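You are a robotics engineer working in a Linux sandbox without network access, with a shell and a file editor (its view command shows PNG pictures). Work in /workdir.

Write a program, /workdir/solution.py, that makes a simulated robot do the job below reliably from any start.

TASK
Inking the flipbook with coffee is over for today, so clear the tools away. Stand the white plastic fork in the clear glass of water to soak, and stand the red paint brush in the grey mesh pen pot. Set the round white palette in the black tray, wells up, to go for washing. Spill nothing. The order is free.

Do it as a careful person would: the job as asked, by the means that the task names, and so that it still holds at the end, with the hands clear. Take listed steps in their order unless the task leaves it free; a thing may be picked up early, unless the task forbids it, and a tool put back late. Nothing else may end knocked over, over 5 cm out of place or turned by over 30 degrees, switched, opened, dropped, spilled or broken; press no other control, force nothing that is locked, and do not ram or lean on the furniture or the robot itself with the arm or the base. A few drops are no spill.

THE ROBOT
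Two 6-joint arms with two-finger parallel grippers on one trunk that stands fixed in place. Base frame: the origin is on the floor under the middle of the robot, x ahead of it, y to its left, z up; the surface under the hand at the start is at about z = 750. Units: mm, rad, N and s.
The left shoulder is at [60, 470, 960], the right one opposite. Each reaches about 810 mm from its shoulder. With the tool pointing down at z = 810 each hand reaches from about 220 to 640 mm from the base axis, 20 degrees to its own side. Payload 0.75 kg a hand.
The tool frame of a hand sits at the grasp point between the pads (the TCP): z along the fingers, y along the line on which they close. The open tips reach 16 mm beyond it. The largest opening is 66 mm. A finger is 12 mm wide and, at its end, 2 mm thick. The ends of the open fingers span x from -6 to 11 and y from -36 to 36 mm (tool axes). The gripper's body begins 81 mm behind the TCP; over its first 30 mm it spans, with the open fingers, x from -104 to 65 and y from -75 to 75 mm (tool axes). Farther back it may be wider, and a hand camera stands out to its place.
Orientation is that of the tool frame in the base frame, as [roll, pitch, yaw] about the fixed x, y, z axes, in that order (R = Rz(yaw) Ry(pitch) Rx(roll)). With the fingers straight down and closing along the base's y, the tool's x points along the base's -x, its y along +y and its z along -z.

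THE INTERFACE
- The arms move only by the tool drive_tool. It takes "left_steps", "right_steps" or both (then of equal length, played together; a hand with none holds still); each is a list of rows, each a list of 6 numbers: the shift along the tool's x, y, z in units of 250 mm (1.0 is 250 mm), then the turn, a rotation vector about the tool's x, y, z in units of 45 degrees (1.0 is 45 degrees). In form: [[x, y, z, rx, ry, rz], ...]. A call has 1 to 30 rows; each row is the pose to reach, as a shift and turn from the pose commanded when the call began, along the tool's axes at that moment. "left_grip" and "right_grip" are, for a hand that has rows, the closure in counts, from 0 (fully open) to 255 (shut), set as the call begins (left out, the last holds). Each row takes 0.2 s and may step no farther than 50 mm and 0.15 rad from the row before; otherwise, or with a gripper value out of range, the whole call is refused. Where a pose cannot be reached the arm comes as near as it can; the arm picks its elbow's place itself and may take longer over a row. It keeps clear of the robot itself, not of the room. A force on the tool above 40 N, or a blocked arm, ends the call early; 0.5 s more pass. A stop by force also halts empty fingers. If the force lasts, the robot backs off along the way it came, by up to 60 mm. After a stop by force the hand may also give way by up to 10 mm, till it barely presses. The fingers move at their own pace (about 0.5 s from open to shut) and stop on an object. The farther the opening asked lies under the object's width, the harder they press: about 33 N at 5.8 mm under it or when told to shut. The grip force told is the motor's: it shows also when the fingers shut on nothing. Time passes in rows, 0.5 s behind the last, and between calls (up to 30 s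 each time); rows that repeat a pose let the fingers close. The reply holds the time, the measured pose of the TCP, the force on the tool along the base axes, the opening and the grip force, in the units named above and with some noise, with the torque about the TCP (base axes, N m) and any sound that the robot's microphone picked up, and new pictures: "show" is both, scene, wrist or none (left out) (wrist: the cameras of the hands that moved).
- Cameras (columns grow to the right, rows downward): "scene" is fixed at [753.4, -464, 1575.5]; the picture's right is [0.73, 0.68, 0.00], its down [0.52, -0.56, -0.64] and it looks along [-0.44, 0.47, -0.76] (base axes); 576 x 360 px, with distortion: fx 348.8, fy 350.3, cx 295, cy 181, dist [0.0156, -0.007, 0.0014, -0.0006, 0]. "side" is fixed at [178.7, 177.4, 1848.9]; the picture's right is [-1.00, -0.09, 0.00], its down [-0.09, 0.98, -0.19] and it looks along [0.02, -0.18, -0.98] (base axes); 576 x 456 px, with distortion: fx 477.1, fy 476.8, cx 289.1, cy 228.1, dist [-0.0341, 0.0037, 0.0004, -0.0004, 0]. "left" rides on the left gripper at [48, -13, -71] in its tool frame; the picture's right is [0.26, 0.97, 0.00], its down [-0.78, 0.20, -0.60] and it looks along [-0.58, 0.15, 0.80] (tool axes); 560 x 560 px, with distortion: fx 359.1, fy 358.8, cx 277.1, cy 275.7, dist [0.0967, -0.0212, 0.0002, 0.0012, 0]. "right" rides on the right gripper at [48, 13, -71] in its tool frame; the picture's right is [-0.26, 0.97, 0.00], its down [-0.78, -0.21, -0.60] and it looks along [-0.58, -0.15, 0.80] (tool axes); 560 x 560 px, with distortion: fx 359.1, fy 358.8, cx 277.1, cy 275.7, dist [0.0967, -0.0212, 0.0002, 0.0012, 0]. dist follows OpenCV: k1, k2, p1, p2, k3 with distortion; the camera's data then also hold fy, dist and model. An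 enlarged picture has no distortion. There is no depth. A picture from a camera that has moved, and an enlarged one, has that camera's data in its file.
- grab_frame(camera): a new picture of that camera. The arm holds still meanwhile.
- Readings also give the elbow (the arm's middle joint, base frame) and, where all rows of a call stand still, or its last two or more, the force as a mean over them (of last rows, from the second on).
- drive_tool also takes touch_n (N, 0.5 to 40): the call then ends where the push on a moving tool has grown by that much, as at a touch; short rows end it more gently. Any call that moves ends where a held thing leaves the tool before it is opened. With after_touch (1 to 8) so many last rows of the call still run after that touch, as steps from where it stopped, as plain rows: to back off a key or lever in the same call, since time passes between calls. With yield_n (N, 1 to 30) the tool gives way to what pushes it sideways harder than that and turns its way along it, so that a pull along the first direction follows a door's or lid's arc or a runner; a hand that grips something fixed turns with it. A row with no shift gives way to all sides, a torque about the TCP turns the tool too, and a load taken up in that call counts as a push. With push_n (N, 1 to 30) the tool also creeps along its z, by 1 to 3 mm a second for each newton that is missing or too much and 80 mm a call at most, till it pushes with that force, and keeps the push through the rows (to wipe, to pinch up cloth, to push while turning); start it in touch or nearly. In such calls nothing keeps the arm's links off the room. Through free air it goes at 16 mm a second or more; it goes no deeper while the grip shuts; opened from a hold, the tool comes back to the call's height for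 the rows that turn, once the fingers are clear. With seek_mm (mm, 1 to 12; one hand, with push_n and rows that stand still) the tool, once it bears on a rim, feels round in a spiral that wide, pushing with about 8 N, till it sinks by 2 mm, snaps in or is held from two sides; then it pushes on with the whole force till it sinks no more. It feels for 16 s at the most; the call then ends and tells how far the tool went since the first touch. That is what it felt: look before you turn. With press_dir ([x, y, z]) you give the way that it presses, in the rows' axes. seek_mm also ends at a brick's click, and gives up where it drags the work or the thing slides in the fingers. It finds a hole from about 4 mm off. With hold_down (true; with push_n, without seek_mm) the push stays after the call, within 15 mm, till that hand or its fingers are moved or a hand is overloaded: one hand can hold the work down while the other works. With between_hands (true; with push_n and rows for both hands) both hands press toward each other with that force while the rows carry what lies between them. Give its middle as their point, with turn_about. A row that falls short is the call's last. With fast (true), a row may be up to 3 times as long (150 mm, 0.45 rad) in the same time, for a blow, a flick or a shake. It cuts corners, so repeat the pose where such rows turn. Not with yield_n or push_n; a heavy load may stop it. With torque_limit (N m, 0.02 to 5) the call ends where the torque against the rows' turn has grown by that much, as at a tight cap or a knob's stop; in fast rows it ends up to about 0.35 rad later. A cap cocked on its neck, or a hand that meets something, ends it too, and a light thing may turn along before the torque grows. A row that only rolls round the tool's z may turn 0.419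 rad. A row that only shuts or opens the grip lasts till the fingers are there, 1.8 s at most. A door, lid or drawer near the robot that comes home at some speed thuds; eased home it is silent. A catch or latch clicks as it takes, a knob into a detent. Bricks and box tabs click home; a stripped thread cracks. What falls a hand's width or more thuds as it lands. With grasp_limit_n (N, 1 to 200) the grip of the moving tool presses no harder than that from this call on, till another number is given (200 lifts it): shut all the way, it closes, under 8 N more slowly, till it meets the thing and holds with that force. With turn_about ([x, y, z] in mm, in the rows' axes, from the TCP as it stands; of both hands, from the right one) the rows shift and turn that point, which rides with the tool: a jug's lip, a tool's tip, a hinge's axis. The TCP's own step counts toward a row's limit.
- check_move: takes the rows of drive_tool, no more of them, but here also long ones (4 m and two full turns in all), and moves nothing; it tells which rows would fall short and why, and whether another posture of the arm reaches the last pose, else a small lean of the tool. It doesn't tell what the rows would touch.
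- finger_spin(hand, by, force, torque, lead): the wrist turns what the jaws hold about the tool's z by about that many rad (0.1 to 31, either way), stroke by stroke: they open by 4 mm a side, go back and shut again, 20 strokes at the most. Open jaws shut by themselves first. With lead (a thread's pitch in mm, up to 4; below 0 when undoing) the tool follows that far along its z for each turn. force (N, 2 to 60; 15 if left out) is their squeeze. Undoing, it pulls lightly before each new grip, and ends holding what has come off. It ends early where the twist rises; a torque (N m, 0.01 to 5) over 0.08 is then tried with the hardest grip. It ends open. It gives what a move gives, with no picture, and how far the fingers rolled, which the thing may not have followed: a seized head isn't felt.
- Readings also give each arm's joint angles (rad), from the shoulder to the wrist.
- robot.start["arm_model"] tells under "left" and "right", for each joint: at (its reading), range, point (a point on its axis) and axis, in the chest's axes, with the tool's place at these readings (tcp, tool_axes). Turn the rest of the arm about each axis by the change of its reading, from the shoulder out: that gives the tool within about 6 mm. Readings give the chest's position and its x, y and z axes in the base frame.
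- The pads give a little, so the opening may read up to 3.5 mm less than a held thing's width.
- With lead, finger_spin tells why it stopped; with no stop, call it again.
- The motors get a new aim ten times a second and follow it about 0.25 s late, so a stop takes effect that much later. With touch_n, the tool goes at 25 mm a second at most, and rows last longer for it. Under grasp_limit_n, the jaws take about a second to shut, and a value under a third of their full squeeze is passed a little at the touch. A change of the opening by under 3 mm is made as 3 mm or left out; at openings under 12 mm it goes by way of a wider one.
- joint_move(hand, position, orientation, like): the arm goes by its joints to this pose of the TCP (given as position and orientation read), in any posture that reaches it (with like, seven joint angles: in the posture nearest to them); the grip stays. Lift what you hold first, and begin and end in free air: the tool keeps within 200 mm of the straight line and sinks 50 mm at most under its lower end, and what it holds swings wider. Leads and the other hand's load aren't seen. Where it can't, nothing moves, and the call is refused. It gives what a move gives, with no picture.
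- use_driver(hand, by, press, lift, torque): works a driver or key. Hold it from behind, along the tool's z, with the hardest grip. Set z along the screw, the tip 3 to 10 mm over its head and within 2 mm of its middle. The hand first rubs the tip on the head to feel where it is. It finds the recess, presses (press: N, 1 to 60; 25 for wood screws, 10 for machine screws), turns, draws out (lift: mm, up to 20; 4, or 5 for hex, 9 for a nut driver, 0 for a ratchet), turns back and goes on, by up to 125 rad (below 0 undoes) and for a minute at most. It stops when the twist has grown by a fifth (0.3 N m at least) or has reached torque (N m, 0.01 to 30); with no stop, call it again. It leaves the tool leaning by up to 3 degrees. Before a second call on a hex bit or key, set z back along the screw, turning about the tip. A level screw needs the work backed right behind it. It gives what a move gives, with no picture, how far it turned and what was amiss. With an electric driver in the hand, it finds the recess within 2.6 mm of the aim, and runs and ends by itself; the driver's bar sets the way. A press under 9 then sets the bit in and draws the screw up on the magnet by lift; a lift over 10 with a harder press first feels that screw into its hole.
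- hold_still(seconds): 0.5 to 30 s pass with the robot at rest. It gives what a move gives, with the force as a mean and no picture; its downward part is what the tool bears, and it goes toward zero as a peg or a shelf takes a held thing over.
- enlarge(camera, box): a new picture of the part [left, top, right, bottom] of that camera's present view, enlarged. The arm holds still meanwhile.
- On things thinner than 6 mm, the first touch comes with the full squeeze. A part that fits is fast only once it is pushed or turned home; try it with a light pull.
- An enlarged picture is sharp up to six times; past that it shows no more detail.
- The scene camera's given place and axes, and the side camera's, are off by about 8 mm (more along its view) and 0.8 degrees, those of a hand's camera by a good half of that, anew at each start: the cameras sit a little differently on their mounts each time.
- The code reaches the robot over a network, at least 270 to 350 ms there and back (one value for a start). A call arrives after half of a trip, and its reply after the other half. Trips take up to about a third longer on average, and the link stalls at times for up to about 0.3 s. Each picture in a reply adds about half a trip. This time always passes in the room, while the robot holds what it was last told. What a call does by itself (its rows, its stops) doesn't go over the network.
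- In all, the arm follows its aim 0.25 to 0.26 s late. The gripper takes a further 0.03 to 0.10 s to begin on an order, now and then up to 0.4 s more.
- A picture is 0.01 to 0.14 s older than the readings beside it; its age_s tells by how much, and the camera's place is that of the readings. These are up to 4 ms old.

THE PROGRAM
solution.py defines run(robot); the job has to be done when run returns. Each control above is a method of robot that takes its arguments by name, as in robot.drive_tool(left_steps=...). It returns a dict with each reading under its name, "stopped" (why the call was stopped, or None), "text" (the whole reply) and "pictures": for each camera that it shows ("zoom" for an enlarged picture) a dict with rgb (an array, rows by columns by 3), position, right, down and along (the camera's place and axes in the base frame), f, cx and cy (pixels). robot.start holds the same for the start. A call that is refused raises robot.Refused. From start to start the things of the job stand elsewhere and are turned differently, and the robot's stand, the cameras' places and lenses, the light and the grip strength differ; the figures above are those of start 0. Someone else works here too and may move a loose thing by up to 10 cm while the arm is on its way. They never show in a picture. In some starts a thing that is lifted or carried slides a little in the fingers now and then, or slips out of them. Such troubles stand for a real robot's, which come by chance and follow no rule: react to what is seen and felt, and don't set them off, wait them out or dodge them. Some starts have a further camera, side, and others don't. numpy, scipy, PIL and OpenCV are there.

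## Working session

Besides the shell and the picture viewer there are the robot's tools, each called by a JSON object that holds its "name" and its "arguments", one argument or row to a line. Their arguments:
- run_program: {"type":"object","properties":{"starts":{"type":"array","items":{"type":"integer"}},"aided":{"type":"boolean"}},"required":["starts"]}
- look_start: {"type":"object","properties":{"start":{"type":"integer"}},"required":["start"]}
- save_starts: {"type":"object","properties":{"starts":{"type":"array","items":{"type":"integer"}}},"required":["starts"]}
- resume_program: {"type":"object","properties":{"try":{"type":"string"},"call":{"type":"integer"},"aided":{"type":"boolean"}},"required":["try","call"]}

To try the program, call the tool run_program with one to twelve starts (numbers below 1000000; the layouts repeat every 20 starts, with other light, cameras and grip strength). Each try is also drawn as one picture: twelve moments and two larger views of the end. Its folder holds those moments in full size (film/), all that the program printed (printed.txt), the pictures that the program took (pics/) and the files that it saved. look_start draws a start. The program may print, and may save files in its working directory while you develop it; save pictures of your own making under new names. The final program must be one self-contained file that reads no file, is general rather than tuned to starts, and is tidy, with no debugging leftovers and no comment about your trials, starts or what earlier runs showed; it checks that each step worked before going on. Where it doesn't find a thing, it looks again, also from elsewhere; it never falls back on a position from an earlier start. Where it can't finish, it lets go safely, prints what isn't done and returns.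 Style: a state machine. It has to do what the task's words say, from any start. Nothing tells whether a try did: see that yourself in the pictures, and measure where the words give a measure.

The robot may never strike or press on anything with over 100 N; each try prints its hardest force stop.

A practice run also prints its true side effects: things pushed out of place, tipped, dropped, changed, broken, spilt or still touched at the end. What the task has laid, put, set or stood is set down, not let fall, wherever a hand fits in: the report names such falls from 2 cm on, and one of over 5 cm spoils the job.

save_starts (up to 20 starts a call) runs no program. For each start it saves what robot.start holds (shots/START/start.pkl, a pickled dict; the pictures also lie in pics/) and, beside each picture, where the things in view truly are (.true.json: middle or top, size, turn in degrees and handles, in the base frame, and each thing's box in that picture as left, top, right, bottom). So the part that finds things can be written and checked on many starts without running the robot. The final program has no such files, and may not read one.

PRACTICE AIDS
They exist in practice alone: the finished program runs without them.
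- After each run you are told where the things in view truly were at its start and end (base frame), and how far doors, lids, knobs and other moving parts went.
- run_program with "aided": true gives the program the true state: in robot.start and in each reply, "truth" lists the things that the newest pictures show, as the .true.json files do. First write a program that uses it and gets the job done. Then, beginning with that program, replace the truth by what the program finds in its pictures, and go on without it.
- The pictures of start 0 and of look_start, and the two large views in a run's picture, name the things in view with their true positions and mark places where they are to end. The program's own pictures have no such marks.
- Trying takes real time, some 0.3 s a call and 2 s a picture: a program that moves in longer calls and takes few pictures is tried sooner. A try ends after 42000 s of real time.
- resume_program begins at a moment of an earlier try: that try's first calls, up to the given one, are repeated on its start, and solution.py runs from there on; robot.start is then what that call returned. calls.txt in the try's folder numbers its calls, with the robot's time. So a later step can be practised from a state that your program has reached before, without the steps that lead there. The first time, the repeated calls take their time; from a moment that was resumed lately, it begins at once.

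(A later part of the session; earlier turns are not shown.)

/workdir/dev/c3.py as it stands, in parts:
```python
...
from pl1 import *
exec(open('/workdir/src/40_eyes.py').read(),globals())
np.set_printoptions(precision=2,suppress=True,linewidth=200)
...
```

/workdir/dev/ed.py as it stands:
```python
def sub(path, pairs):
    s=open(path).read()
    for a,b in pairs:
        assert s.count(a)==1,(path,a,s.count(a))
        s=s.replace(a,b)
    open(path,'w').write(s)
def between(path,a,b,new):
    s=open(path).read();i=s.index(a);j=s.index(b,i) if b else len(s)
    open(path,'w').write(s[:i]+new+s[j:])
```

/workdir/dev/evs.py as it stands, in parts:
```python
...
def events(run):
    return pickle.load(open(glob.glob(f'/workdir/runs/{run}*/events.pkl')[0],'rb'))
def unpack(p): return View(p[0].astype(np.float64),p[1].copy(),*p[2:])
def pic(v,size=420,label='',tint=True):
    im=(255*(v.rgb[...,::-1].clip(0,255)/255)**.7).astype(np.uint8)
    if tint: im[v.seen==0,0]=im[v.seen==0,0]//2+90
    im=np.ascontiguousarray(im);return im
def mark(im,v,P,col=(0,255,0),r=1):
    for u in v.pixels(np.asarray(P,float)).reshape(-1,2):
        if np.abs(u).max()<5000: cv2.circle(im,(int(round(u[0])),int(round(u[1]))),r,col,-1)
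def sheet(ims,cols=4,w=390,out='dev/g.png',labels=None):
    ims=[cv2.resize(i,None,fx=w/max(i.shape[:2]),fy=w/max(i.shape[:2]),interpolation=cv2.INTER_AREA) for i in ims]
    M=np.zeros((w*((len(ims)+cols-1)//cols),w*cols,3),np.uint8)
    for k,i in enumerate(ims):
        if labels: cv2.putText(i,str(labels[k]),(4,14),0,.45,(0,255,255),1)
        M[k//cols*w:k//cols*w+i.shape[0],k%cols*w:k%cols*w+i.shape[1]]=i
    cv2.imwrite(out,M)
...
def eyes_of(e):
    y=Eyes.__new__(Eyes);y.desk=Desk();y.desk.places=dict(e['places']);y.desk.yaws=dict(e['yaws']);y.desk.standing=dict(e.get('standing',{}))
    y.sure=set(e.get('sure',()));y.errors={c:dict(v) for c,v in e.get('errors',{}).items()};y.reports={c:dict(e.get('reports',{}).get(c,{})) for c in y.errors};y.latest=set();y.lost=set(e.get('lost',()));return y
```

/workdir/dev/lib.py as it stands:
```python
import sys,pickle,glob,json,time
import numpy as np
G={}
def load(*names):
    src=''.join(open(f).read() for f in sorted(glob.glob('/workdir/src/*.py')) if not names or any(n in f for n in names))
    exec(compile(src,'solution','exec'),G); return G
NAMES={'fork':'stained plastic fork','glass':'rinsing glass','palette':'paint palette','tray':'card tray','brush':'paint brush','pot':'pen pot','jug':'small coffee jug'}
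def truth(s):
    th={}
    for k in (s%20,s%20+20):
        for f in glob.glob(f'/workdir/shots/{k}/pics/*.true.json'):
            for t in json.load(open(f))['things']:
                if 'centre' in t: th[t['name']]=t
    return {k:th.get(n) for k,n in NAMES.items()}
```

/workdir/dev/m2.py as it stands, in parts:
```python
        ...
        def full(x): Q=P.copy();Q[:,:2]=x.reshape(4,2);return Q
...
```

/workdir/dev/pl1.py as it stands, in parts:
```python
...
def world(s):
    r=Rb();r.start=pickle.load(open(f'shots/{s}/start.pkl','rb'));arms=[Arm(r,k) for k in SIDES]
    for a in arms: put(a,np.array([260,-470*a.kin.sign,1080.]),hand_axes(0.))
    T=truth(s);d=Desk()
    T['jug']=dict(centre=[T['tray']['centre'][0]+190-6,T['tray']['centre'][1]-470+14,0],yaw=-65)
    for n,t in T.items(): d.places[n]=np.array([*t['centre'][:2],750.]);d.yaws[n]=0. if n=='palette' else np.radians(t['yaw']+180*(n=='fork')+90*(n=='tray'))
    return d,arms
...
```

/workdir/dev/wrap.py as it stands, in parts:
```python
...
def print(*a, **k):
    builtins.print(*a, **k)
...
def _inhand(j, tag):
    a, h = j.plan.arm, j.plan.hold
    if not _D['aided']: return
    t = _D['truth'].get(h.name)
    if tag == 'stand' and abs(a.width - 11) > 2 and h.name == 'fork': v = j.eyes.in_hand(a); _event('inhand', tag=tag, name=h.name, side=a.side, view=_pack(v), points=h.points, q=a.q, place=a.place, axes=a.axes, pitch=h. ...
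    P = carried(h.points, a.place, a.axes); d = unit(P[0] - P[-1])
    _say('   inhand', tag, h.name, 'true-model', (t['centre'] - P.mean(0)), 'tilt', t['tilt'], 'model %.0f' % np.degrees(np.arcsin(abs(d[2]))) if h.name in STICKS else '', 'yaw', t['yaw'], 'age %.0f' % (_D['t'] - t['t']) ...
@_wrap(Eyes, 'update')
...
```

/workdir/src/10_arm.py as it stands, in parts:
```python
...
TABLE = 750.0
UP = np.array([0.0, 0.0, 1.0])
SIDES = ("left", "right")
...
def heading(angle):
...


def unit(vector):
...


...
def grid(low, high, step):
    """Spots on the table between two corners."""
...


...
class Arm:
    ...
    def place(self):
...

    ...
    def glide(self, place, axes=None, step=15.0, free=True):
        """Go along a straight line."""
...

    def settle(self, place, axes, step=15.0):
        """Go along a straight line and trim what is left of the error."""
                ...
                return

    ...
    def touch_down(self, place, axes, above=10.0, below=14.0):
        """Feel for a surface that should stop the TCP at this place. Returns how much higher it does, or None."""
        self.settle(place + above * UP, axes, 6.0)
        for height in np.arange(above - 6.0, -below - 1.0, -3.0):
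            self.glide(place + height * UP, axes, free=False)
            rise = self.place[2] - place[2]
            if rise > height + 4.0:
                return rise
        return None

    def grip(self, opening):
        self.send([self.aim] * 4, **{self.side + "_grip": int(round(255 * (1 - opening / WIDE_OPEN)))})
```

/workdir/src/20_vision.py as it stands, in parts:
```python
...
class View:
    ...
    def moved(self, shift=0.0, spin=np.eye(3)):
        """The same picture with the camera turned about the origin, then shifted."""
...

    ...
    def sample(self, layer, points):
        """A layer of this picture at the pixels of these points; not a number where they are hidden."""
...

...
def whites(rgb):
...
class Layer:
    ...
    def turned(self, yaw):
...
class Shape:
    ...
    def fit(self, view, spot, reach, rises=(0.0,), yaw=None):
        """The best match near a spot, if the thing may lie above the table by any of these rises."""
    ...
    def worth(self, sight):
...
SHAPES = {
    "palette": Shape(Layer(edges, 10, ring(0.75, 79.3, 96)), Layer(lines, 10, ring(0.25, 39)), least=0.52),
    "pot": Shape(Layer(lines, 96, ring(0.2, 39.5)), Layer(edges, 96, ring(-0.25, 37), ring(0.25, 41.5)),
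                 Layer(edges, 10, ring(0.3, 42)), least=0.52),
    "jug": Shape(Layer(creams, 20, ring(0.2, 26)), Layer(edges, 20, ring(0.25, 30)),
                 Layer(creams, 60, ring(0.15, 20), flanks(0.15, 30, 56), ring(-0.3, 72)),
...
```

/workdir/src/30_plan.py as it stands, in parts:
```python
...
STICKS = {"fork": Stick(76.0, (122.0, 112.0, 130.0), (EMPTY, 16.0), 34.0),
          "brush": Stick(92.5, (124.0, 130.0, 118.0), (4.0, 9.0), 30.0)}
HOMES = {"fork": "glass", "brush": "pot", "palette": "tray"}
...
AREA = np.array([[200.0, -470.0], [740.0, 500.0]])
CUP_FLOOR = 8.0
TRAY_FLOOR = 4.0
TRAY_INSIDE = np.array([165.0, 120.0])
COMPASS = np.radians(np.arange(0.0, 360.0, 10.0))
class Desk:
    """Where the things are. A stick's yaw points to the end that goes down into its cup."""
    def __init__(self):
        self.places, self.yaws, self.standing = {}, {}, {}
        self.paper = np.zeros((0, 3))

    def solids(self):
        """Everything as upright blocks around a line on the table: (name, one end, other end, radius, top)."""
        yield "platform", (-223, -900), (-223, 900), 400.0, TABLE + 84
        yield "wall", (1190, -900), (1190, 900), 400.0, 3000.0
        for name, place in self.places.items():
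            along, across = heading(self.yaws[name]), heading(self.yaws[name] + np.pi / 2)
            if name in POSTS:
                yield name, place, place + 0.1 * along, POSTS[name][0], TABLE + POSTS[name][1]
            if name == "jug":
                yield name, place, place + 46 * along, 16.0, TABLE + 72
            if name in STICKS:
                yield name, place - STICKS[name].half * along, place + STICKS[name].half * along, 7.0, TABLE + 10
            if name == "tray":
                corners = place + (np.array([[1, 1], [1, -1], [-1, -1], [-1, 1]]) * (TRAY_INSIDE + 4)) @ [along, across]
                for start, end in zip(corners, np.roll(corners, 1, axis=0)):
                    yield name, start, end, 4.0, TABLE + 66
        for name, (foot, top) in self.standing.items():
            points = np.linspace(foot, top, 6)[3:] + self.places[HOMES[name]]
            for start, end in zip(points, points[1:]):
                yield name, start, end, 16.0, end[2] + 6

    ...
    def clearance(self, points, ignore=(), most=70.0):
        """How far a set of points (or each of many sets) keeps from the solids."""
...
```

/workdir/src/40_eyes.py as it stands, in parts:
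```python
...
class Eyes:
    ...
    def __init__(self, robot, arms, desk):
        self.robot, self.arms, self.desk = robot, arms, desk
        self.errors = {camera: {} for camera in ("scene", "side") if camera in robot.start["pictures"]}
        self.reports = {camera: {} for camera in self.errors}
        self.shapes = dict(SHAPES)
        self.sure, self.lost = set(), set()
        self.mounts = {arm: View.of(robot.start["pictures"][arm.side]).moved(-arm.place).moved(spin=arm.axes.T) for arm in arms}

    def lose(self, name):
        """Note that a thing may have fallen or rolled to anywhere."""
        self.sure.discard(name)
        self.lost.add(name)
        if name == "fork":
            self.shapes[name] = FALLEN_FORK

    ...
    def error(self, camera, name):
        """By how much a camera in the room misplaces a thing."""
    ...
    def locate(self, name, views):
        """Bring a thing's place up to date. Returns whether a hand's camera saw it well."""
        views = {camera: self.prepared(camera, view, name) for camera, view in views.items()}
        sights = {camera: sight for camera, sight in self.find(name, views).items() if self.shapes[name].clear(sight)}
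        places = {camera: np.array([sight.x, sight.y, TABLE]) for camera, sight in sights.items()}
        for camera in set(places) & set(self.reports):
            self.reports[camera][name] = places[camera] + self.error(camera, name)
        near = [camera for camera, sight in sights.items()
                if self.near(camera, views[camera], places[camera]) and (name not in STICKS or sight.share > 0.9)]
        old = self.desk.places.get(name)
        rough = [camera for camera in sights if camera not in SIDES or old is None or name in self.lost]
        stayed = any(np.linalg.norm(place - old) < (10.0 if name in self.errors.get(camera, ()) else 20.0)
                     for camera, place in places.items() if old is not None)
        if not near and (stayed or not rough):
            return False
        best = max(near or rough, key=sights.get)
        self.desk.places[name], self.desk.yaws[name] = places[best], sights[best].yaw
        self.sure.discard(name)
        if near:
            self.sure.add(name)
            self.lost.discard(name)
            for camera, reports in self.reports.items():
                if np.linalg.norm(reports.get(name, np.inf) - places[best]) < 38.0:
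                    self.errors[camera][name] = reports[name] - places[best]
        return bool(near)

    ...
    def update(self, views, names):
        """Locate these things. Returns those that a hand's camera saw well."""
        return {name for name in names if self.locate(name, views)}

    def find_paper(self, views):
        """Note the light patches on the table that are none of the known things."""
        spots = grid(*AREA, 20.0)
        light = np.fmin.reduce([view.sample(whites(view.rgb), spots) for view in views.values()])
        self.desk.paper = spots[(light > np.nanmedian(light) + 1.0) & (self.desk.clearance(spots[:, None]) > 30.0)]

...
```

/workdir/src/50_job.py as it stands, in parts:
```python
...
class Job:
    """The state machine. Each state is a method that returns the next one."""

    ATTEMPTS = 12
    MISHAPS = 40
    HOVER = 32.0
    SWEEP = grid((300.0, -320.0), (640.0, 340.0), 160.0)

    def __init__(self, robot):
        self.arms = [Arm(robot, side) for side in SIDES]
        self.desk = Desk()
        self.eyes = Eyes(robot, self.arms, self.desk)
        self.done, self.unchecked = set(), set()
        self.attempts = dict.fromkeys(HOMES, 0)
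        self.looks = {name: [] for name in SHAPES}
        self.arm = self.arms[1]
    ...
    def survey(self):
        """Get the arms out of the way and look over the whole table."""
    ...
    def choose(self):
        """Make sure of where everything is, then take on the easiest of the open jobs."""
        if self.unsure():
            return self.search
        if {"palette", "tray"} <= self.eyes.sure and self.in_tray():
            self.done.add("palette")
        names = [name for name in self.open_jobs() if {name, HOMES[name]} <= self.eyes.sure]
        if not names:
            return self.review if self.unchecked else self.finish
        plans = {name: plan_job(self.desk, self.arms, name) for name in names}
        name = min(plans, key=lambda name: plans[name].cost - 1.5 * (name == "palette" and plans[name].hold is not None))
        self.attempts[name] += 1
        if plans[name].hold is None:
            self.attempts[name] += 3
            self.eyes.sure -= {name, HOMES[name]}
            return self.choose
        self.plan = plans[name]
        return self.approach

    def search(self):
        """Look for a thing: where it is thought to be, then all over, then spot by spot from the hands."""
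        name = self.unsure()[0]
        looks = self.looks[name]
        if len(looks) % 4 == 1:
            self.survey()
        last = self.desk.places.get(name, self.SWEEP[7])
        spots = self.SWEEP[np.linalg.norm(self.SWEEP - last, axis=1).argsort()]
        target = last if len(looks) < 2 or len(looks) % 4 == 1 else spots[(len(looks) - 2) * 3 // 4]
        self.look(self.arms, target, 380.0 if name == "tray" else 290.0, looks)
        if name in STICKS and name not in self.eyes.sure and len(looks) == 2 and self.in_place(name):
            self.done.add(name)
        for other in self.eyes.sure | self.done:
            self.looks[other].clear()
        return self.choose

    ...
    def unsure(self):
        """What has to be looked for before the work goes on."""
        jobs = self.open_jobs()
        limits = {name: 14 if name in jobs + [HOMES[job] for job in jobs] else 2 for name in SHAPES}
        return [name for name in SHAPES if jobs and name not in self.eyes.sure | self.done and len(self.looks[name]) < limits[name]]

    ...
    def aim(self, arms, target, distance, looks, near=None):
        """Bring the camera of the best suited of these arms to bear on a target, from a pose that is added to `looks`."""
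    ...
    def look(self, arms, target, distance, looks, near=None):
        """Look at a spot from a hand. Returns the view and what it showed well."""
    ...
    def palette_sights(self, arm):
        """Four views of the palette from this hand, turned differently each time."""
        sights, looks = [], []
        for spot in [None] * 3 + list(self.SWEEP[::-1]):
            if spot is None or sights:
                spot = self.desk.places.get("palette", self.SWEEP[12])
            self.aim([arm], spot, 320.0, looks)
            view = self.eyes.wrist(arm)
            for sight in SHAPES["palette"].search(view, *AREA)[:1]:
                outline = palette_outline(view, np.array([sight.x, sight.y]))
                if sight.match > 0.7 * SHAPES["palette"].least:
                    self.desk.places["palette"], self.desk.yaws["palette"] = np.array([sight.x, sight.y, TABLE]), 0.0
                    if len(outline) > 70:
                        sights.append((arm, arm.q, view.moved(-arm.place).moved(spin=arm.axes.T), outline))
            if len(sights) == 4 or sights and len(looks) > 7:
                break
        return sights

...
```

```bash
cd /workdir; f(){ echo "== $1"; awk -v a=$2 -v b=$3 '$1>a && $1<b' runs/022_start$1/log.txt | grep -v -E "RECOVER|inhand carry|CARRY" | sed -e 's/  */ /g' -e 's/array//g' -e 's/true-model//' -e 's/cpu.*//' -e 's/age 0//'| cut -c1-135; }; for s in 65 74; do grep -E "unmoved tray|see .*tra\(|TRUTH" runs/022_start$s/log.txt | sed -e 's/  */ /g' -e 's/array//g' | cut -c1-120; echo; done; for s in 69 70 73; do echo == $s; grep -B9 -A1 "!! In 'grasp'" runs/022_start$s/log.txt | grep -v -E "RECOVER|inhand carry|CARRY" | sed -e 's/  */ /g' -e 's/array//g' -e 's/true-model//' -e 's/cpu.*//' -e 's/age 0//'| cut -c1-135; done
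```

```text
 22.9 #9 see sc pal(20,-22) pot(28,-20) jug(12,-6) gla(28,-26) tra(28,-36) for(24,-25/-1) bru(20,-19/0) unsure pal,pot,j
 178.4 #47 see le pal(1,-1)* gla(2,3)* tra(0,2)* unsure bru cpu 2.4
 235.0 #62 TRUTH palette [624.0, 172.0, 757.0] @233 -> [619.0, 129.0, 757.0] yaw 82.0 tilt 0
 286.5 #84 TRUTH palette [620.0, 127.0, 757.0] @285 -> [626.0, 129.0, 758.0] yaw 87.0 tilt 0
 301.9 #92 unmoved tray False tra(3,-23) [('scene', ([ 3., -25.]))]
 344.0 #106 see le tra(0,1)* unsure cpu 1.1
 392.2 #129 unmoved tray True tra(0,1) [('scene', ([ 2., -19.]))]

 19.1 #8 see sc jug? tra(2,-39) unsure pal,pot,jug,gla,tra,for,bru cpu 7.3
 459.0 #111 see le tra(-1,1)* for(2,0/0)* gla(2,-1)* unsure cpu 1.9
 495.1 #121 TRUTH fork [381.0, -45.0, 756.0] @493 -> [331.0, -6.0, 756.0] yaw -85.0 tilt 0
 660.0 #183 unmoved tray False tra(3,-39) [('scene', ([ 4., -40.]))]
 705.9 #201 see le tra(0,1)* unsure cpu 10.8
 765.1 #224 unmoved tray False tra(4,-39) [('scene', ([ 4., -40.]))]
 806.4 #239 see le tra(0,0)* unsure cpu 10.7
 867.6 #265 unmoved tray False tra(4,-38) [('scene', ([ 4., -38.]))]
 911.3 #280 see le tra(1,-2)* unsure cpu 7.8
 978.2 #307 unmoved tray True tra(1,-2) [('scene', ([-1., -1.]))]

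== 69
 353.2 #106 see le pal(-3,1)* unsure 
 353.2 #106 APPROACH fork left cost 1.8 pitch 12 twist 0 relay False L122.0
 369.6 #109 see le gla(0,0)* for(1,3/1)* unsure 
 379.1 #112 pin True [0.1 0. ] for(1,3/1)
 384.4 #116 pin True [0. 0.] for(1,3/1)
 384.4 #116 GRASP fork left cost 1.8 pitch 12 twist 0 relay False L122.0
 390.8 #120 touch dz 8.6 xy [ 1.8 -1.7] F [-11.6 10.1 4.8]
 394.1 #122 shut w 0.0
 394.1 #122 inhand shut fork  [-2.8 -2. -7. ] tilt 0 model 0 yaw 93.0 
 394.1 #122 !! In 'grasp': the fork is not held well.
== 70
 546.2 #178 CHECK 
 552.2 #181 see ri pal(-2,-3)* jug(-12,12)* gla(-5,-4)* unsure 
 552.2 #181 standing fork [374.5 -10.9 819.7] ([380.0, -14.0, 820.0], 51)
 552.2 #181 APPROACH palette right cost 6.8 pitch -28 twist 240 relay True L
 560.2 #183 see ri pal(-4,-2)* jug(-10,11)* unsure 
 566.7 #186 pin True [ 0. -1.] pal(-4,-3)
 573.1 #191 pin True [0. 1.] pal(-4,-2)
 573.1 #191 GRASP palette right cost 6.8 pitch -28 twist 240 relay True L
 579.5 #195 touch dz 9.1 xy [1.3 0.4] F [-1.6 -1.4 4.7]
 579.5 #195 !! In 'grasp': the fingers did not come down on the table.
== 73
 668.7 #205 see ri jug(-12,10)* pal(-4,-3)* unsure 
 668.7 #205 APPROACH palette right cost 4.9 pitch 37 twist 70 relay True L
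 673.8 #207 see ri jug(-11,11)* pal(-5,-3)* unsure 
 687.8 #211 pin True [5. 5.] pal(0,2)
 691.6 #214 pin True [-3. -4.] pal(-3,-2)
 691.6 #214 GRASP palette right cost 4.9 pitch 37 twist 70 relay True L
 699.0 #219 touch dz 7.8 xy [1.4 1.7] F [-18.8 -14.2 5.7]
 702.2 #221 shut w 0.0
 702.2 #221 inhand shut palette  [ 3.6 1.1 -12.9] tilt 0 yaw -90.0 
 702.2 #221 !! In 'grasp': the palette is not held well.
 706.3 #223 SEARCH palette
 717.0 #226 see ri jug(-12,10)* pal(-5,-3)* unsure 
 717.0 #226 APPROACH palette right cost 4.9 pitch 37 twist 70 relay True L
 721.7 #228 see ri jug(-11,11)* pal(-4,-4)* unsure 
 734.9 #232 pin True [5. 4.] pal(1,0)
 741.2 #237 pin True [-1. 2.] pal(0,2)
 741.2 #237 GRASP palette right cost 4.9 pitch 37 twist 70 relay True L
 747.5 #241 touch dz 9.4 xy [0.9 1.8] F [-16.6 -14.7 5.4]
 747.5 #241 !! In 'grasp': the fingers did not come down on the table.
```

```bash
cd /workdir; awk '$1<470' runs/022_start74/log.txt | grep -v mount | sed -e 's/  */ /g' -e 's/array//g' | cut -c1-150; cat > dev/t2.py <<'EOF'
from evs import *
ims=[];L=[]
for run in sys.argv[1:]:
    E=[e for e in events(run) if e['kind']=='update'];last=E[-1]
    e=[e for e in E if 'scene' in e['views']][-1];y=eyes_of(last);y.shapes=SHAPES;v=unpack(e['views']['scene']);im=pic(v)
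    v=v.moved(-y.error('scene','none'));p=last['places']['tray'];S=SHAPES['tray']
    a=S.fit(v,p[:2],6.);b=S.fit(v,p[:2],35.)
    print(run,'narrow %.2f sh %.2f w %.2f'%(a.match,a.share,S.worth(a)),(np.array([a.x,a.y])-p[:2]).round(),'wide %.2f sh %.2f w %.2f'%(b.match,b.share,S.worth(b)),(np.array([b.x,b.y])-p[:2]).round(),{k:w[:2].round() for k,w in last['errors']['scene'].items()})
    for s,c in((a,(0,255,0)),(b,(0,0,255))):
        for l in S.layers:
            z=l.turned(s.yaw)[0]+complex(s.x,s.y);mark(im,v,np.c_[z.real,z.imag,np.full(len(z),l.height)][(l.wants*np.conj(l.wants/abs(l.wants))).real>0][::2],c,1)
    ims.append(im);L.append(run)
sheet(ims,labels=L,cols=2,w=780)
EOF
python dev/t2.py 022_start74 022_start65
```

```text
 0.0 #0 SURVEY 
 19.1 #8 see sc jug? tra(2,-39) unsure pal,pot,jug,gla,tra,for,bru cpu 7.3
 19.1 #8 CALIBRATE 
 147.0 #39 errors [[-0.6, 0.3, 1.5], [-1.2, 1.0, -0.8]] max 1.4 misfit 1.2 [104, 101, 102, 120, 105, 113, 95, 118] [ 0.6 -0.7]
 147.0 #39 SEARCH palette
 171.1 #44 see ri jug(-5,13)* pal(0,0)* bru(2,-4/0)* unsure pot,gla,tra,for cpu 6.6
 171.1 #44 SEARCH pot
 180.7 #46 see ri jug(-6,16)* pal(1,1)* bru(2,-4/-0)* for(0,0/0) unsure pot,gla,tra,for cpu 3.6
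 180.7 #46 SEARCH pot
 180.7 #46 SURVEY 
 195.9 #52 see sc unsure pot,gla,tra,for cpu 3.1
 211.2 #55 see le pal(2,0)* unsure pot,gla,tra,for cpu 3.0
 211.2 #55 SEARCH pot
 235.6 #60 see ri gla(-1,-1)* unsure pot,tra,for cpu 3.2
 235.6 #60 SEARCH pot
 251.5 #63 see ri pal(2,1)* for(0,-1/0)* unsure pot,tra cpu 3.2
 251.5 #63 SEARCH pot
 278.1 #68 see le gla(1,0)* unsure pot,tra cpu 3.7
 278.1 #68 SEARCH pot
 278.1 #68 SURVEY 
 294.9 #74 see sc unsure pot,tra cpu 2.9
 311.9 #77 see le pal(1,-1)* unsure pot,tra cpu 3.4
 311.9 #77 SEARCH pot
 324.7 #80 see le unsure pot,tra cpu 2.3
 324.7 #80 SEARCH pot
 333.6 #82 see le unsure pot,tra cpu 3.1
 333.6 #82 SEARCH pot
 353.9 #86 see ri pal(1,1)* unsure pot,tra cpu 3.0
 353.9 #86 SEARCH pot
 353.9 #86 SURVEY 
 368.3 #92 see sc unsure pot,tra cpu 3.0
 381.7 #95 see ri pal(5,7)* unsure pot,tra cpu 3.0
 381.7 #95 SEARCH pot
 404.4 #100 see le unsure pot,tra cpu 3.1
 404.4 #100 SEARCH pot
 424.4 #104 see le unsure pot,tra cpu 3.0
 424.4 #104 SEARCH pot
 440.0 #107 see ri pot(0,1)* unsure tra cpu 3.5
 440.0 #107 SEARCH tray
 459.0 #111 see le tra(-1,1)* for(2,0/0)* gla(2,-1)* unsure cpu 1.9
 459.0 #111 APPROACH fork right cost 1.4 pitch 12 twist 0 relay False L130.0
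022_start74 narrow 0.54 sh 0.80 w 0.10 [-2. -2.] wide 0.54 sh 0.80 w 0.10 [-2. -2.] {'tray': array([  3., -36.])}
022_start65 narrow 0.41 sh 1.00 w -0.14 [  8. -11.] wide 0.69 sh 1.00 w 0.14 [  2. -20.] {'palette': array([34.,  1.]), 'jug': array([ 21., -20.]), 'fork': array([ 25., -25.]), 'brush': array([ 19., -19.]), 'pot': array([ 29., -19.])}
```

View /workdir/dev/g.png

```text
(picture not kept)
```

```bash
cd /workdir && cat > /tmp/e5.py <<'EOF'
import sys; sys.path.insert(0,'dev')
from ed import *
between('src/10_arm.py','        self.settle(place + above * UP, axes, 6.0)\n','    def grip(','''        self.settle(place + (above + 7.0) * UP, axes, 6.0)
        self.glide(place + above * UP, axes, 4.0)
        rises = [np.inf, self.place[2] - place[2]]
        for height in np.arange(above - 3.0, -below - 1.0, -3.0):
            self.glide(place + height * UP, axes, free=False)
            rises.append(self.place[2] - place[2])
            if rises[-1] > height + (4.0 if rises[-3] - rises[-1] < 2.5 else 10.0):
                return rises[-1]
        return None

''')
sub('src/30_plan.py',[('''CUP_FLOOR = 8.0\n''','''SPOTS = grid(*AREA, 20.0)\nCUP_FLOOR = 8.0\n''')])
sub('src/40_eyes.py',[('''        self.sure, self.lost = set(), set()
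''','''        self.sure, self.lost = set(), set()
        self.unseen = np.ones(len(SPOTS))
'''),
('''        self.lost.add(name)
        if name == "fork":''','''        self.lost.add(name)
        self.unseen[:] = 1.0
        if name == "fork":'''),
('''(10.0 if name in self.errors.get(camera, ()) else 20.0)''','''(10.0 if name in self.errors.get(camera, ()) else 20.0 if camera in SIDES else 45.0)'''),
('''                if np.linalg.norm(reports.get(name, np.inf) - places[best]) < 38.0:
                    self.errors[camera][name] = reports[name] - places[best]
''','''                error = reports.pop(name, np.inf) - places[best]
                if np.linalg.norm(error) < 60.0:
                    self.errors[camera][name] = error
'''),
('''        return {name for name in names if self.locate(name, views)}
''','''        around = SPOTS[:, None] + 45 * heading(COMPASS[::6]) + np.arange(6)[:, None] % 2 * 90 * UP
        for view in views.values():
            steep = unit(view.position - SPOTS)[:, 2] > 0.5
            self.unseen[steep & np.isfinite(view.sample(view.seen, around)).all(1)] *= 0.3
        return {name for name in names if self.locate(name, views)}

    def hiding_place(self, name):
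        """The next patch of table to search: one that was little seen, and near where the thing was."""
        last = self.desk.places.get(name, SPOTS.mean(0))
        patches = np.linalg.norm(SPOTS[:, None] - SPOTS, axis=-1) < 90.0
        best = (patches @ (self.unseen * np.exp(-np.linalg.norm(SPOTS - last, axis=1) / 250))).argmax()
        self.unseen[patches[best]] *= 0.4
        return SPOTS[best]
'''),
('''        spots = grid(*AREA, 20.0)
        light = np.fmin.reduce([view.sample(whites(view.rgb), spots) for view in views.values()])
        self.desk.paper = spots[(light > np.nanmedian(light) + 1.0) & (self.desk.clearance(spots[:, None]) > 30.0)]''','''        light = np.fmin.reduce([view.sample(whites(view.rgb), SPOTS) for view in views.values()])
        self.desk.paper = SPOTS[(light > np.nanmedian(light) + 1.0) & (self.desk.clearance(SPOTS[:, None]) > 30.0)]''')])
between('src/50_job.py','''        """Look for a thing: where''','''        if name in STICKS and name not in self.eyes.sure and len''','''        """Look for a thing: where it is thought to be, all over from the room's cameras, and where little was seen."""
        name = self.unsure()[0]
        looks = self.looks[name]
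        if len(looks) % 4 == 1:
            self.survey()
        if name in self.desk.places and (not looks or len(looks) % 2):
            self.look(self.arms, self.desk.places[name], 380.0 if name == "tray" else 290.0, looks)
        else:
            self.look(self.arms, self.eyes.hiding_place(name), 380.0, looks)
''')
sub('src/50_job.py',[('''    SWEEP = grid((300.0, -320.0), (640.0, 340.0), 160.0)\n''',''),
('''        limits = {name: 14 if name in jobs + [HOMES[job] for job in jobs] else 2 for name in SHAPES}
''','''        needed = jobs + [HOMES[job] for job in jobs]
        limits = {name: 20 if name in needed else 2 if name in self.desk.places else 8 for name in SHAPES}
'''),
('''        for spot in [None] * 3 + list(self.SWEEP[::-1]):
            if spot is None or sights:
                spot = self.desk.places.get("palette", self.SWEEP[12])
            self.aim([arm], spot, 320.0, looks)
''','''        while len(sights) < 4 and len(looks) < (8 if sights else 18):
            known = "palette" in self.desk.places and (sights or len(looks) < 3 or len(looks) % 2)
            self.aim([arm], self.desk.places["palette"] if known else self.eyes.hiding_place("palette"), 320.0, looks)
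'''),
('''            if len(sights) == 4 or sights and len(looks) > 7:
                break
''','')])
sub('dev/evs.py',[("y.latest=set();","y.unseen=np.ones(len(SPOTS));y.shapes=dict(SHAPES);")])
EOF
python /tmp/e5.py && cat > /tmp/t3.py <<'EOF'
import sys; sys.path.insert(0,'dev')
from evs import *
E=[e for e in events('022_start74') if e['kind']=='update'];y=eyes_of(E[0])
for e in E[:2]:
    t=time.time();y.update({c:unpack(p) for c,p in e['views'].items()},[]);print(time.time()-t)
t=time.time();print([y.hiding_place('pot')[:2].tolist() for k in range(8)],time.time()-t)
EOF
python /tmp/t3.py; dev/build.sh dev
```

```text
0.006081342697143555
0.002976655960083008
[[420.0, -30.0], [300.0, 50.0], [340.0, -130.0], [280.0, 170.0], [400.0, -290.0], [460.0, 10.0], [280.0, -70.0], [280.0, -250.0]] 0.44220852851867676
1604 solution.py
```

```bash
cd /workdir && cat > /tmp/e6.py <<'EOF'
import sys; sys.path.insert(0,'dev')
from ed import *
sub('src/30_plan.py',[('''        self.paper = np.zeros((0, 3))
''','''        self.paper = np.zeros((0, 3))
        self.explored = False
'''),
('''        for name, place in self.places.items():
            along''','''        if not self.explored and len(self.places) < len(SHAPES):
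            yield "whatever is not found yet", (450, -900), (450, 900), 400.0, TABLE + 100
        for name, place in self.places.items():
            along''')])
sub('src/50_job.py',[('''            return self.search
        if {"palette"''','''            return self.search
        self.desk.explored = True
        if {"palette"''')])
sub('dev/pl1.py',[("T=truth(s);d=Desk()","T=truth(s);d=Desk();d.explored=True")])
sub('dev/evs.py',[("y.desk=Desk();","y.desk=Desk();y.desk.explored=True;")])
EOF
python /tmp/e6.py; dev/build.sh dev
```

```text
1608 solution.py
```

{"name": "run_program", "arguments": {
  "starts": [74,65,73,94,92,85],
  "aided": true
}}

```text
start 74: the program ran to its end; ended at 600 s after 223 calls; force stops 0; side effects: none; picture: runs/023_start74/film.png
truly, at the start (base frame, mm): stained plastic fork middle [381.0, -45.0, 756.0], turned -85.0 degrees; rinsing glass middle [270.0, -62.0, 796.0], turned 13.0 degrees; paint palette middle [573.0, -37.0, 757.0], turned -97.0 degrees; card tray top [370.0, 210.0, 754.0], turned -90.0 degrees; paint brush middle [479.0, -240.0, 753.0], turned -97.0 degrees; pen pot middle [298.0, -202.0, 799.0], turned -73.0 degrees; card tray middle [370.0, 210.0, 782.0], turned -90.0 degrees; finished card middle [606.0, 187.0, 750.0], its own corners [[557.0, 263.0, 750.0], [558.0, 111.0, 750.0], [655.0, 112.0, 750.0], [653.0, 264.0, 750.0]], 100% lying open
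truly, at the end (base frame, mm): stained plastic fork middle [254.0, -54.0, 820.0], turned 150.0 degrees; rinsing glass middle [270.0, -62.0, 796.0], turned 13.0 degrees; paint palette middle [421.0, 211.0, 761.0], turned -55.0 degrees; card tray top [370.0, 210.0, 754.0], turned -90.0 degrees; paint brush middle [312.0, -215.0, 830.0], turned 137.0 degrees; pen pot middle [298.0, -202.0, 799.0], turned -73.0 degrees; pencil middle [350.0, 562.0, 754.0], turned -90.0 degrees; paper napkin middle [470.0, -400.0, 750.0], its own corners [[393.0, -350.0, 750.0], [420.0, -477.0, 750.0], [547.0, -450.0, 751.0], [520.0, -323.0, 751.0]], 100% lying open; half-inked card middle [520.0, 450.0, 759.0], its own corners [[472.0, 526.0, 759.0], [472.0, 374.0, 759.0], [568.0, 374.0, 759.0], [568.0, 526.0, 759.0]], 100% lying open; light pad middle [525.0, 470.0, 754.0], turned -90.0 degrees; eraser middle [470.0, 640.0, 755.0], turned -20.0 degrees; card tray middle [370.0, 210.0, 783.0], turned -90.0 degrees; wrapped pack of cards middle [560.0, -540.0, 762.0], turned -10.0 degrees
truly, parts that move: light pad power key slides from 0 (shut) to 2 (open) mm: -0 at the start, -0 to -0 on the way, -0 at the end; key lamp switch turns from -8 (shut) to 8 (open) degrees: 8 at the start, 8 to 8 on the way, 8 at the end; dial turns from 0 (shut) to 355 (open) degrees: 0 at the start, 0 to 0 on the way, 0 at the end; desk fan speed dial turns from 0 (shut) to 120 (open) degrees: 0 at the start, 0 to 0 on the way, 0 at the end; desk fan vanes turns from 0 (shut) to 180 (open) degrees: 0 at the start, 0 to 0 on the way, 0 at the end
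The fork is in the glass.
The brush is in the pot.
The palette is in the tray.

start 65: the program ran to its end; ended at 539 s after 210 calls; force stops 0; side effects: none; picture: runs/023_start65/film.png
truly, at the start (base frame, mm): stained plastic fork middle [480.0, 188.0, 756.0], turned 110.0 degrees; rinsing glass middle [341.0, 173.0, 796.0], turned -121.0 degrees; paint palette middle [624.0, 172.0, 757.0], turned 82.0 degrees; card tray top [420.0, 410.0, 754.0], turned -90.0 degrees; paint brush middle [491.0, -110.0, 754.0], turned -63.0 degrees; pen pot middle [259.0, -32.0, 799.0], turned 171.0 degrees; small coffee jug middle [610.0, -60.0, 790.0], turned -65.0 degrees; paper napkin middle [520.0, -200.0, 750.0], its own corners [[443.0, -150.0, 750.0], [470.0, -277.0, 750.0], [597.0, -250.0, 751.0], [570.0, -123.0, 751.0]], 100% lying open
truly, at the end (base frame, mm): stained plastic fork middle [356.0, 183.0, 820.0], turned 42.0 degrees; rinsing glass middle [341.0, 173.0, 796.0], turned -121.0 degrees; paint palette middle [471.0, 411.0, 761.0], turned 82.0 degrees; card tray top [420.0, 410.0, 754.0], turned -90.0 degrees; paint brush middle [278.0, -36.0, 830.0], turned 168.0 degrees; pen pot middle [259.0, -32.0, 799.0], turned 172.0 degrees; card tray middle [420.0, 410.0, 783.0], turned -90.0 degrees; mug middle [570.0, -700.0, 957.0], turned 110.0 degrees
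truly, parts that move: desk fan vanes turns from 0 (shut) to 180 (open) degrees: 0 at the start, 0 to 0 on the way, 0 at the end; desk fan speed dial turns from 0 (shut) to 120 (open) degrees: 0 at the start, 0 to 0 on the way, 0 at the end; dial turns from 0 (shut) to 355 (open) degrees: 0 at the start, 0 to 0 on the way, 0 at the end; light pad power key slides from 0 (shut) to 2 (open) mm: -0 at the start, -0 to -0 on the way, -0 at the end
In 'carry_stick': the right arm stopped: stopped in row 9 (right hand): the held thing left the tool; the commanded pose is now the measured one.
The fork is in the glass.
The brush is in the pot.
The palette is in the tray.

start 73: the program ran to its end; ended at 655 s after 245 calls; force stops 0; side effects: none; picture: runs/023_start73/film.png
truly, at the start (base frame, mm): stained plastic fork middle [431.0, -28.0, 756.0], turned 121.0 degrees; rinsing glass middle [302.0, -68.0, 796.0], turned 163.0 degrees; paint palette middle [597.0, -33.0, 757.0], turned -92.0 degrees; card tray top [370.0, 210.0, 754.0], turned -90.0 degrees; paint brush middle [389.0, -246.0, 753.0], turned 180.0 degrees; pen pot middle [225.0, -198.0, 799.0], turned -16.0 degrees; card tray middle [370.0, 210.0, 782.0], turned -90.0 degrees; finished card middle [606.0, 187.0, 750.0], its own corners [[557.0, 263.0, 750.0], [558.0, 111.0, 750.0], [655.0, 111.0, 750.0], [653.0, 264.0, 750.0]], 100% lying open; small coffee jug middle [560.0, -260.0, 790.0], turned -65.0 degrees
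truly, at the end (base frame, mm): stained plastic fork middle [299.0, -86.0, 820.0], turned -100.0 degrees; rinsing glass middle [302.0, -68.0, 796.0], turned 163.0 degrees; paint palette middle [417.0, 194.0, 761.0], turned -25.0 degrees; card tray top [370.0, 210.0, 754.0], turned -90.0 degrees; paint brush middle [206.0, -194.0, 831.0], turned -30.0 degrees; pen pot middle [225.0, -198.0, 799.0], turned -16.0 degrees; pencil middle [350.0, 562.0, 754.0], turned -90.0 degrees; paper napkin middle [470.0, -400.0, 750.0], its own corners [[393.0, -350.0, 750.0], [420.0, -477.0, 750.0], [547.0, -450.0, 751.0], [520.0, -323.0, 751.0]], 100% lying open; half-inked card middle [520.0, 450.0, 759.0], its own corners [[472.0, 526.0, 759.0], [472.0, 374.0, 759.0], [568.0, 374.0, 759.0], [568.0, 526.0, 759.0]], 100% lying open; light pad middle [525.0, 470.0, 754.0], turned -90.0 degrees; card tray middle [370.0, 210.0, 783.0], turned -90.0 degrees; wrapped pack of cards middle [560.0, -540.0, 762.0], turned -10.0 degrees
truly, parts that move: light pad power key slides from 0 (shut) to 2 (open) mm: -0 at the start, -0 to -0 on the way, -0 at the end; desk fan vanes turns from 0 (shut) to 180 (open) degrees: 0 at the start, 0 to 0 on the way, 0 at the end; key lamp switch turns from -8 (shut) to 8 (open) degrees: 8 at the start, 8 to 8 on the way, 8 at the end; dial turns from 0 (shut) to 355 (open) degrees: 0 at the start, 0 to 0 on the way, 0 at the end; desk fan speed dial turns from 0 (shut) to 120 (open) degrees: 0 at the start, 0 to 0 on the way, 0 at the end
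In 'approach': the palette is not under the hand.
The fork is in the glass.
The brush is in the pot.
The palette is in the tray.

start 94: the program ran to its end; ended at 538 s after 198 calls; force stops 0; side effects: none; picture: runs/023_start94/film.png
truly, at the start (base frame, mm): stained plastic fork middle [381.0, -45.0, 756.0], turned -85.0 degrees; rinsing glass middle [270.0, -62.0, 796.0], turned 13.0 degrees; paint palette middle [573.0, -37.0, 757.0], turned -97.0 degrees; card tray top [370.0, 210.0, 754.0], turned -90.0 degrees; paint brush middle [479.0, -240.0, 753.0], turned -97.0 degrees; pen pot middle [298.0, -202.0, 799.0], turned -73.0 degrees; small coffee jug middle [560.0, -260.0, 790.0], turned -65.0 degrees; card tray middle [370.0, 210.0, 782.0], turned -90.0 degrees; paper napkin middle [470.0, -400.0, 750.0], its own corners [[393.0, -350.0, 750.0], [420.0, -477.0, 750.0], [547.0, -450.0, 751.0], [520.0, -323.0, 751.0]], 100% lying open
truly, at the end (base frame, mm): stained plastic fork middle [256.0, -51.0, 820.0], turned 140.0 degrees; rinsing glass middle [270.0, -62.0, 796.0], turned 13.0 degrees; paint palette middle [322.0, 207.0, 761.0], turned 133.0 degrees; card tray top [370.0, 210.0, 754.0], turned -90.0 degrees; paint brush middle [280.0, -195.0, 830.0], turned -14.0 degrees; pen pot middle [298.0, -202.0, 799.0], turned -73.0 degrees; pencil middle [350.0, 562.0, 754.0], turned -90.0 degrees; paper napkin middle [470.0, -400.0, 750.0], its own corners [[393.0, -350.0, 750.0], [420.0, -477.0, 750.0], [547.0, -450.0, 751.0], [520.0, -323.0, 751.0]], 100% lying open; half-inked card middle [520.0, 450.0, 759.0], its own corners [[472.0, 526.0, 759.0], [472.0, 374.0, 759.0], [568.0, 374.0, 759.0], [568.0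, 526.0, 759.0]], 100% lying open; light pad middle [525.0, 470.0, 754.0], turned -90.0 degrees; card tray middle [370.0, 210.0, 783.0], turned -90.0 degrees; wrapped pack of cards middle [560.0, -540.0, 762.0], turned -10.0 degrees
truly, parts that move: light pad power key slides from 0 (shut) to 2 (open) mm: -0 at the start, -0 to -0 on the way, -0 at the end; desk fan vanes turns from 0 (shut) to 180 (open) degrees: 0 at the start, 0 to 0 on the way, 0 at the end; key lamp switch turns from -8 (shut) to 8 (open) degrees: 8 at the start, 8 to 8 on the way, 8 at the end; dial turns from 0 (shut) to 355 (open) degrees: 0 at the start, 0 to 0 on the way, 0 at the end; desk fan speed dial turns from 0 (shut) to 120 (open) degrees: 0 at the start, 0 to 0 on the way, 0 at the end
In 'approach': the palette is not under the hand.
The fork is in the glass.
The brush is in the pot.
The palette is in the tray.

start 92: the program ran to its end; ended at 715 s after 271 calls; force stops 0; side effects: none; picture: runs/023_start92/film.png
truly, at the start (base frame, mm): stained plastic fork middle [445.0, -70.0, 756.0], turned -94.0 degrees; rinsing glass middle [294.0, -48.0, 796.0], turned -39.0 degrees; paint palette middle [605.0, -53.0, 757.0], turned 20.0 degrees; card tray top [420.0, 210.0, 754.0], turned -90.0 degrees; paint brush middle [440.0, -297.0, 753.0], turned -72.0 degrees; pen pot middle [232.0, -213.0, 799.0], turned -60.0 degrees; card tray middle [420.0, 210.0, 782.0], turned -90.0 degrees; small coffee jug middle [610.0, -260.0, 790.0], turned -65.0 degrees; paper napkin middle [520.0, -400.0, 750.0], its own corners [[443.0, -350.0, 750.0], [470.0, -477.0, 750.0], [597.0, -450.0, 751.0], [570.0, -323.0, 751.0]], 100% lying open; finished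 card middle [656.0, 187.0, 750.0], its own corners [[607.0, 263.0, 750.0], [608.0, 111.0, 750.0], [705.0, 112.0, 750.0], [703.0, 264.0, 750.0]], 100% lying open; wrapped pack of cards middle [610.0, -540.0, 762.0], turned -10.0 degrees
truly, at the end (base frame, mm): stained plastic fork middle [311.0, -53.0, 820.0], turned -9.0 degrees; rinsing glass middle [294.0, -48.0, 796.0], turned -39.0 degrees; paint palette middle [471.0, 209.0, 761.0], turned 95.0 degrees; card tray top [420.0, 210.0, 754.0], turned -90.0 degrees; paint brush middle [218.0, -200.0, 830.0], turned -34.0 degrees; pen pot middle [232.0, -213.0, 799.0], turned -60.0 degrees; pencil middle [400.0, 562.0, 754.0], turned -90.0 degrees; paper napkin middle [520.0, -400.0, 750.0], its own corners [[443.0, -350.0, 750.0], [470.0, -477.0, 750.0], [597.0, -450.0, 751.0], [570.0, -323.0, 751.0]], 100% lying open; card tray middle [420.0, 210.0, 783.0], turned -90.0 degrees; half-inked card middle [570.0, 450.0, 759.0], its own corners [[522.0, 526.0, 759.0], [522.0, 374.0, 759.0], [618.0, 374.0, 759.0], [618.0, 526.0, 759.0]], 100% lying open; eraser middle [520.0, 640.0, 755.0], turned -20.0 degrees
truly, parts that move: desk fan vanes turns from 0 (shut) to 180 (open) degrees: 0 at the start, 0 to 0 on the way, 0 at the end; dial turns from 0 (shut) to 355 (open) degrees: 0 at the start, 0 to 0 on the way, 0 at the end; desk fan speed dial turns from 0 (shut) to 120 (open) degrees: 0 at the start, 0 to 0 on the way, 0 at the end; key lamp switch turns from -8 (shut) to 8 (open) degrees: 8 at the start, 8 to 8 on the way, 8 at the end; light pad power key slides from 0 (shut) to 2 (open) mm: -0 at the start, -0 to -0 on the way, -0 at the end
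In 'approach': the palette is not under the hand.
In 'carry_palette': the left arm stopped: stopped in row 5 (left hand): the held thing left the tool; the commanded pose is now the measured one.
The fork is in the glass.
The brush is in the pot.
The palette is in the tray.

start 85: the program ran to its end; ended at 583 s after 222 calls; force stops 0; side effects: none; picture: runs/023_start85/film.png
truly, at the start (base frame, mm): stained plastic fork middle [480.0, 187.0, 756.0], turned 110.0 degrees; rinsing glass middle [341.0, 173.0, 796.0], turned -121.0 degrees; paint palette middle [624.0, 172.0, 757.0], turned 82.0 degrees; card tray top [420.0, 410.0, 754.0], turned -90.0 degrees; paint brush middle [491.0, -110.0, 754.0], turned -63.0 degrees; pen pot middle [259.0, -32.0, 799.0], turned 171.0 degrees; card tray middle [420.0, 410.0, 782.0], turned -90.0 degrees; small coffee jug middle [610.0, -60.0, 790.0], turned -65.0 degrees; paper napkin middle [520.0, -200.0, 750.0], its own corners [[443.0, -150.0, 750.0], [470.0, -277.0, 750.0], [597.0, -250.0, 751.0], [570.0, -123.0, 751.0]], 100% lying open; finished card middle [656.0, 387.0, 750.0], its own corners [[607.0, 463.0, 750.0], [608.0, 311.0, 750.0], [705.0, 311.0, 750.0], [703.0, 464.0, 750.0]], 100% lying open
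truly, at the end (base frame, mm): stained plastic fork middle [354.0, 185.0, 820.0], turned 44.0 degrees; rinsing glass middle [341.0, 173.0, 796.0], turned -121.0 degrees; paint palette middle [475.0, 409.0, 761.0], turned 150.0 degrees; card tray top [420.0, 410.0, 754.0], turned -90.0 degrees; paint brush middle [269.0, -48.0, 831.0], turned 129.0 degrees; pen pot middle [259.0, -32.0, 799.0], turned 171.0 degrees; card tray middle [420.0, 410.0, 783.0], turned -90.0 degrees; mug middle [570.0, -700.0, 957.0], turned 110.0 degrees; teaspoon middle [475.0, -810.0, 917.0], turned -82.0 degrees
truly, parts that move: desk fan vanes turns from 0 (shut) to 180 (open) degrees: 0 at the start, 0 to 0 on the way, 0 at the end; desk fan speed dial turns from 0 (shut) to 120 (open) degrees: 0 at the start, 0 to 0 on the way, 0 at the end; dial turns from 0 (shut) to 355 (open) degrees: 0 at the start, 0 to 0 on the way, 0 at the end; key lamp switch turns from -8 (shut) to 8 (open) degrees: 8 at the start, 8 to 8 on the way, 8 at the end; light pad power key slides from 0 (shut) to 2 (open) mm: -0 at the start, -0 to -0 on the way, -0 at the end
In 'carry_palette': the left arm stopped: stopped in row 18 (left hand): the held thing left the tool; the commanded pose is now the measured one.
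The fork is in the glass.
The brush is in the pot.
The palette is in the tray.
```

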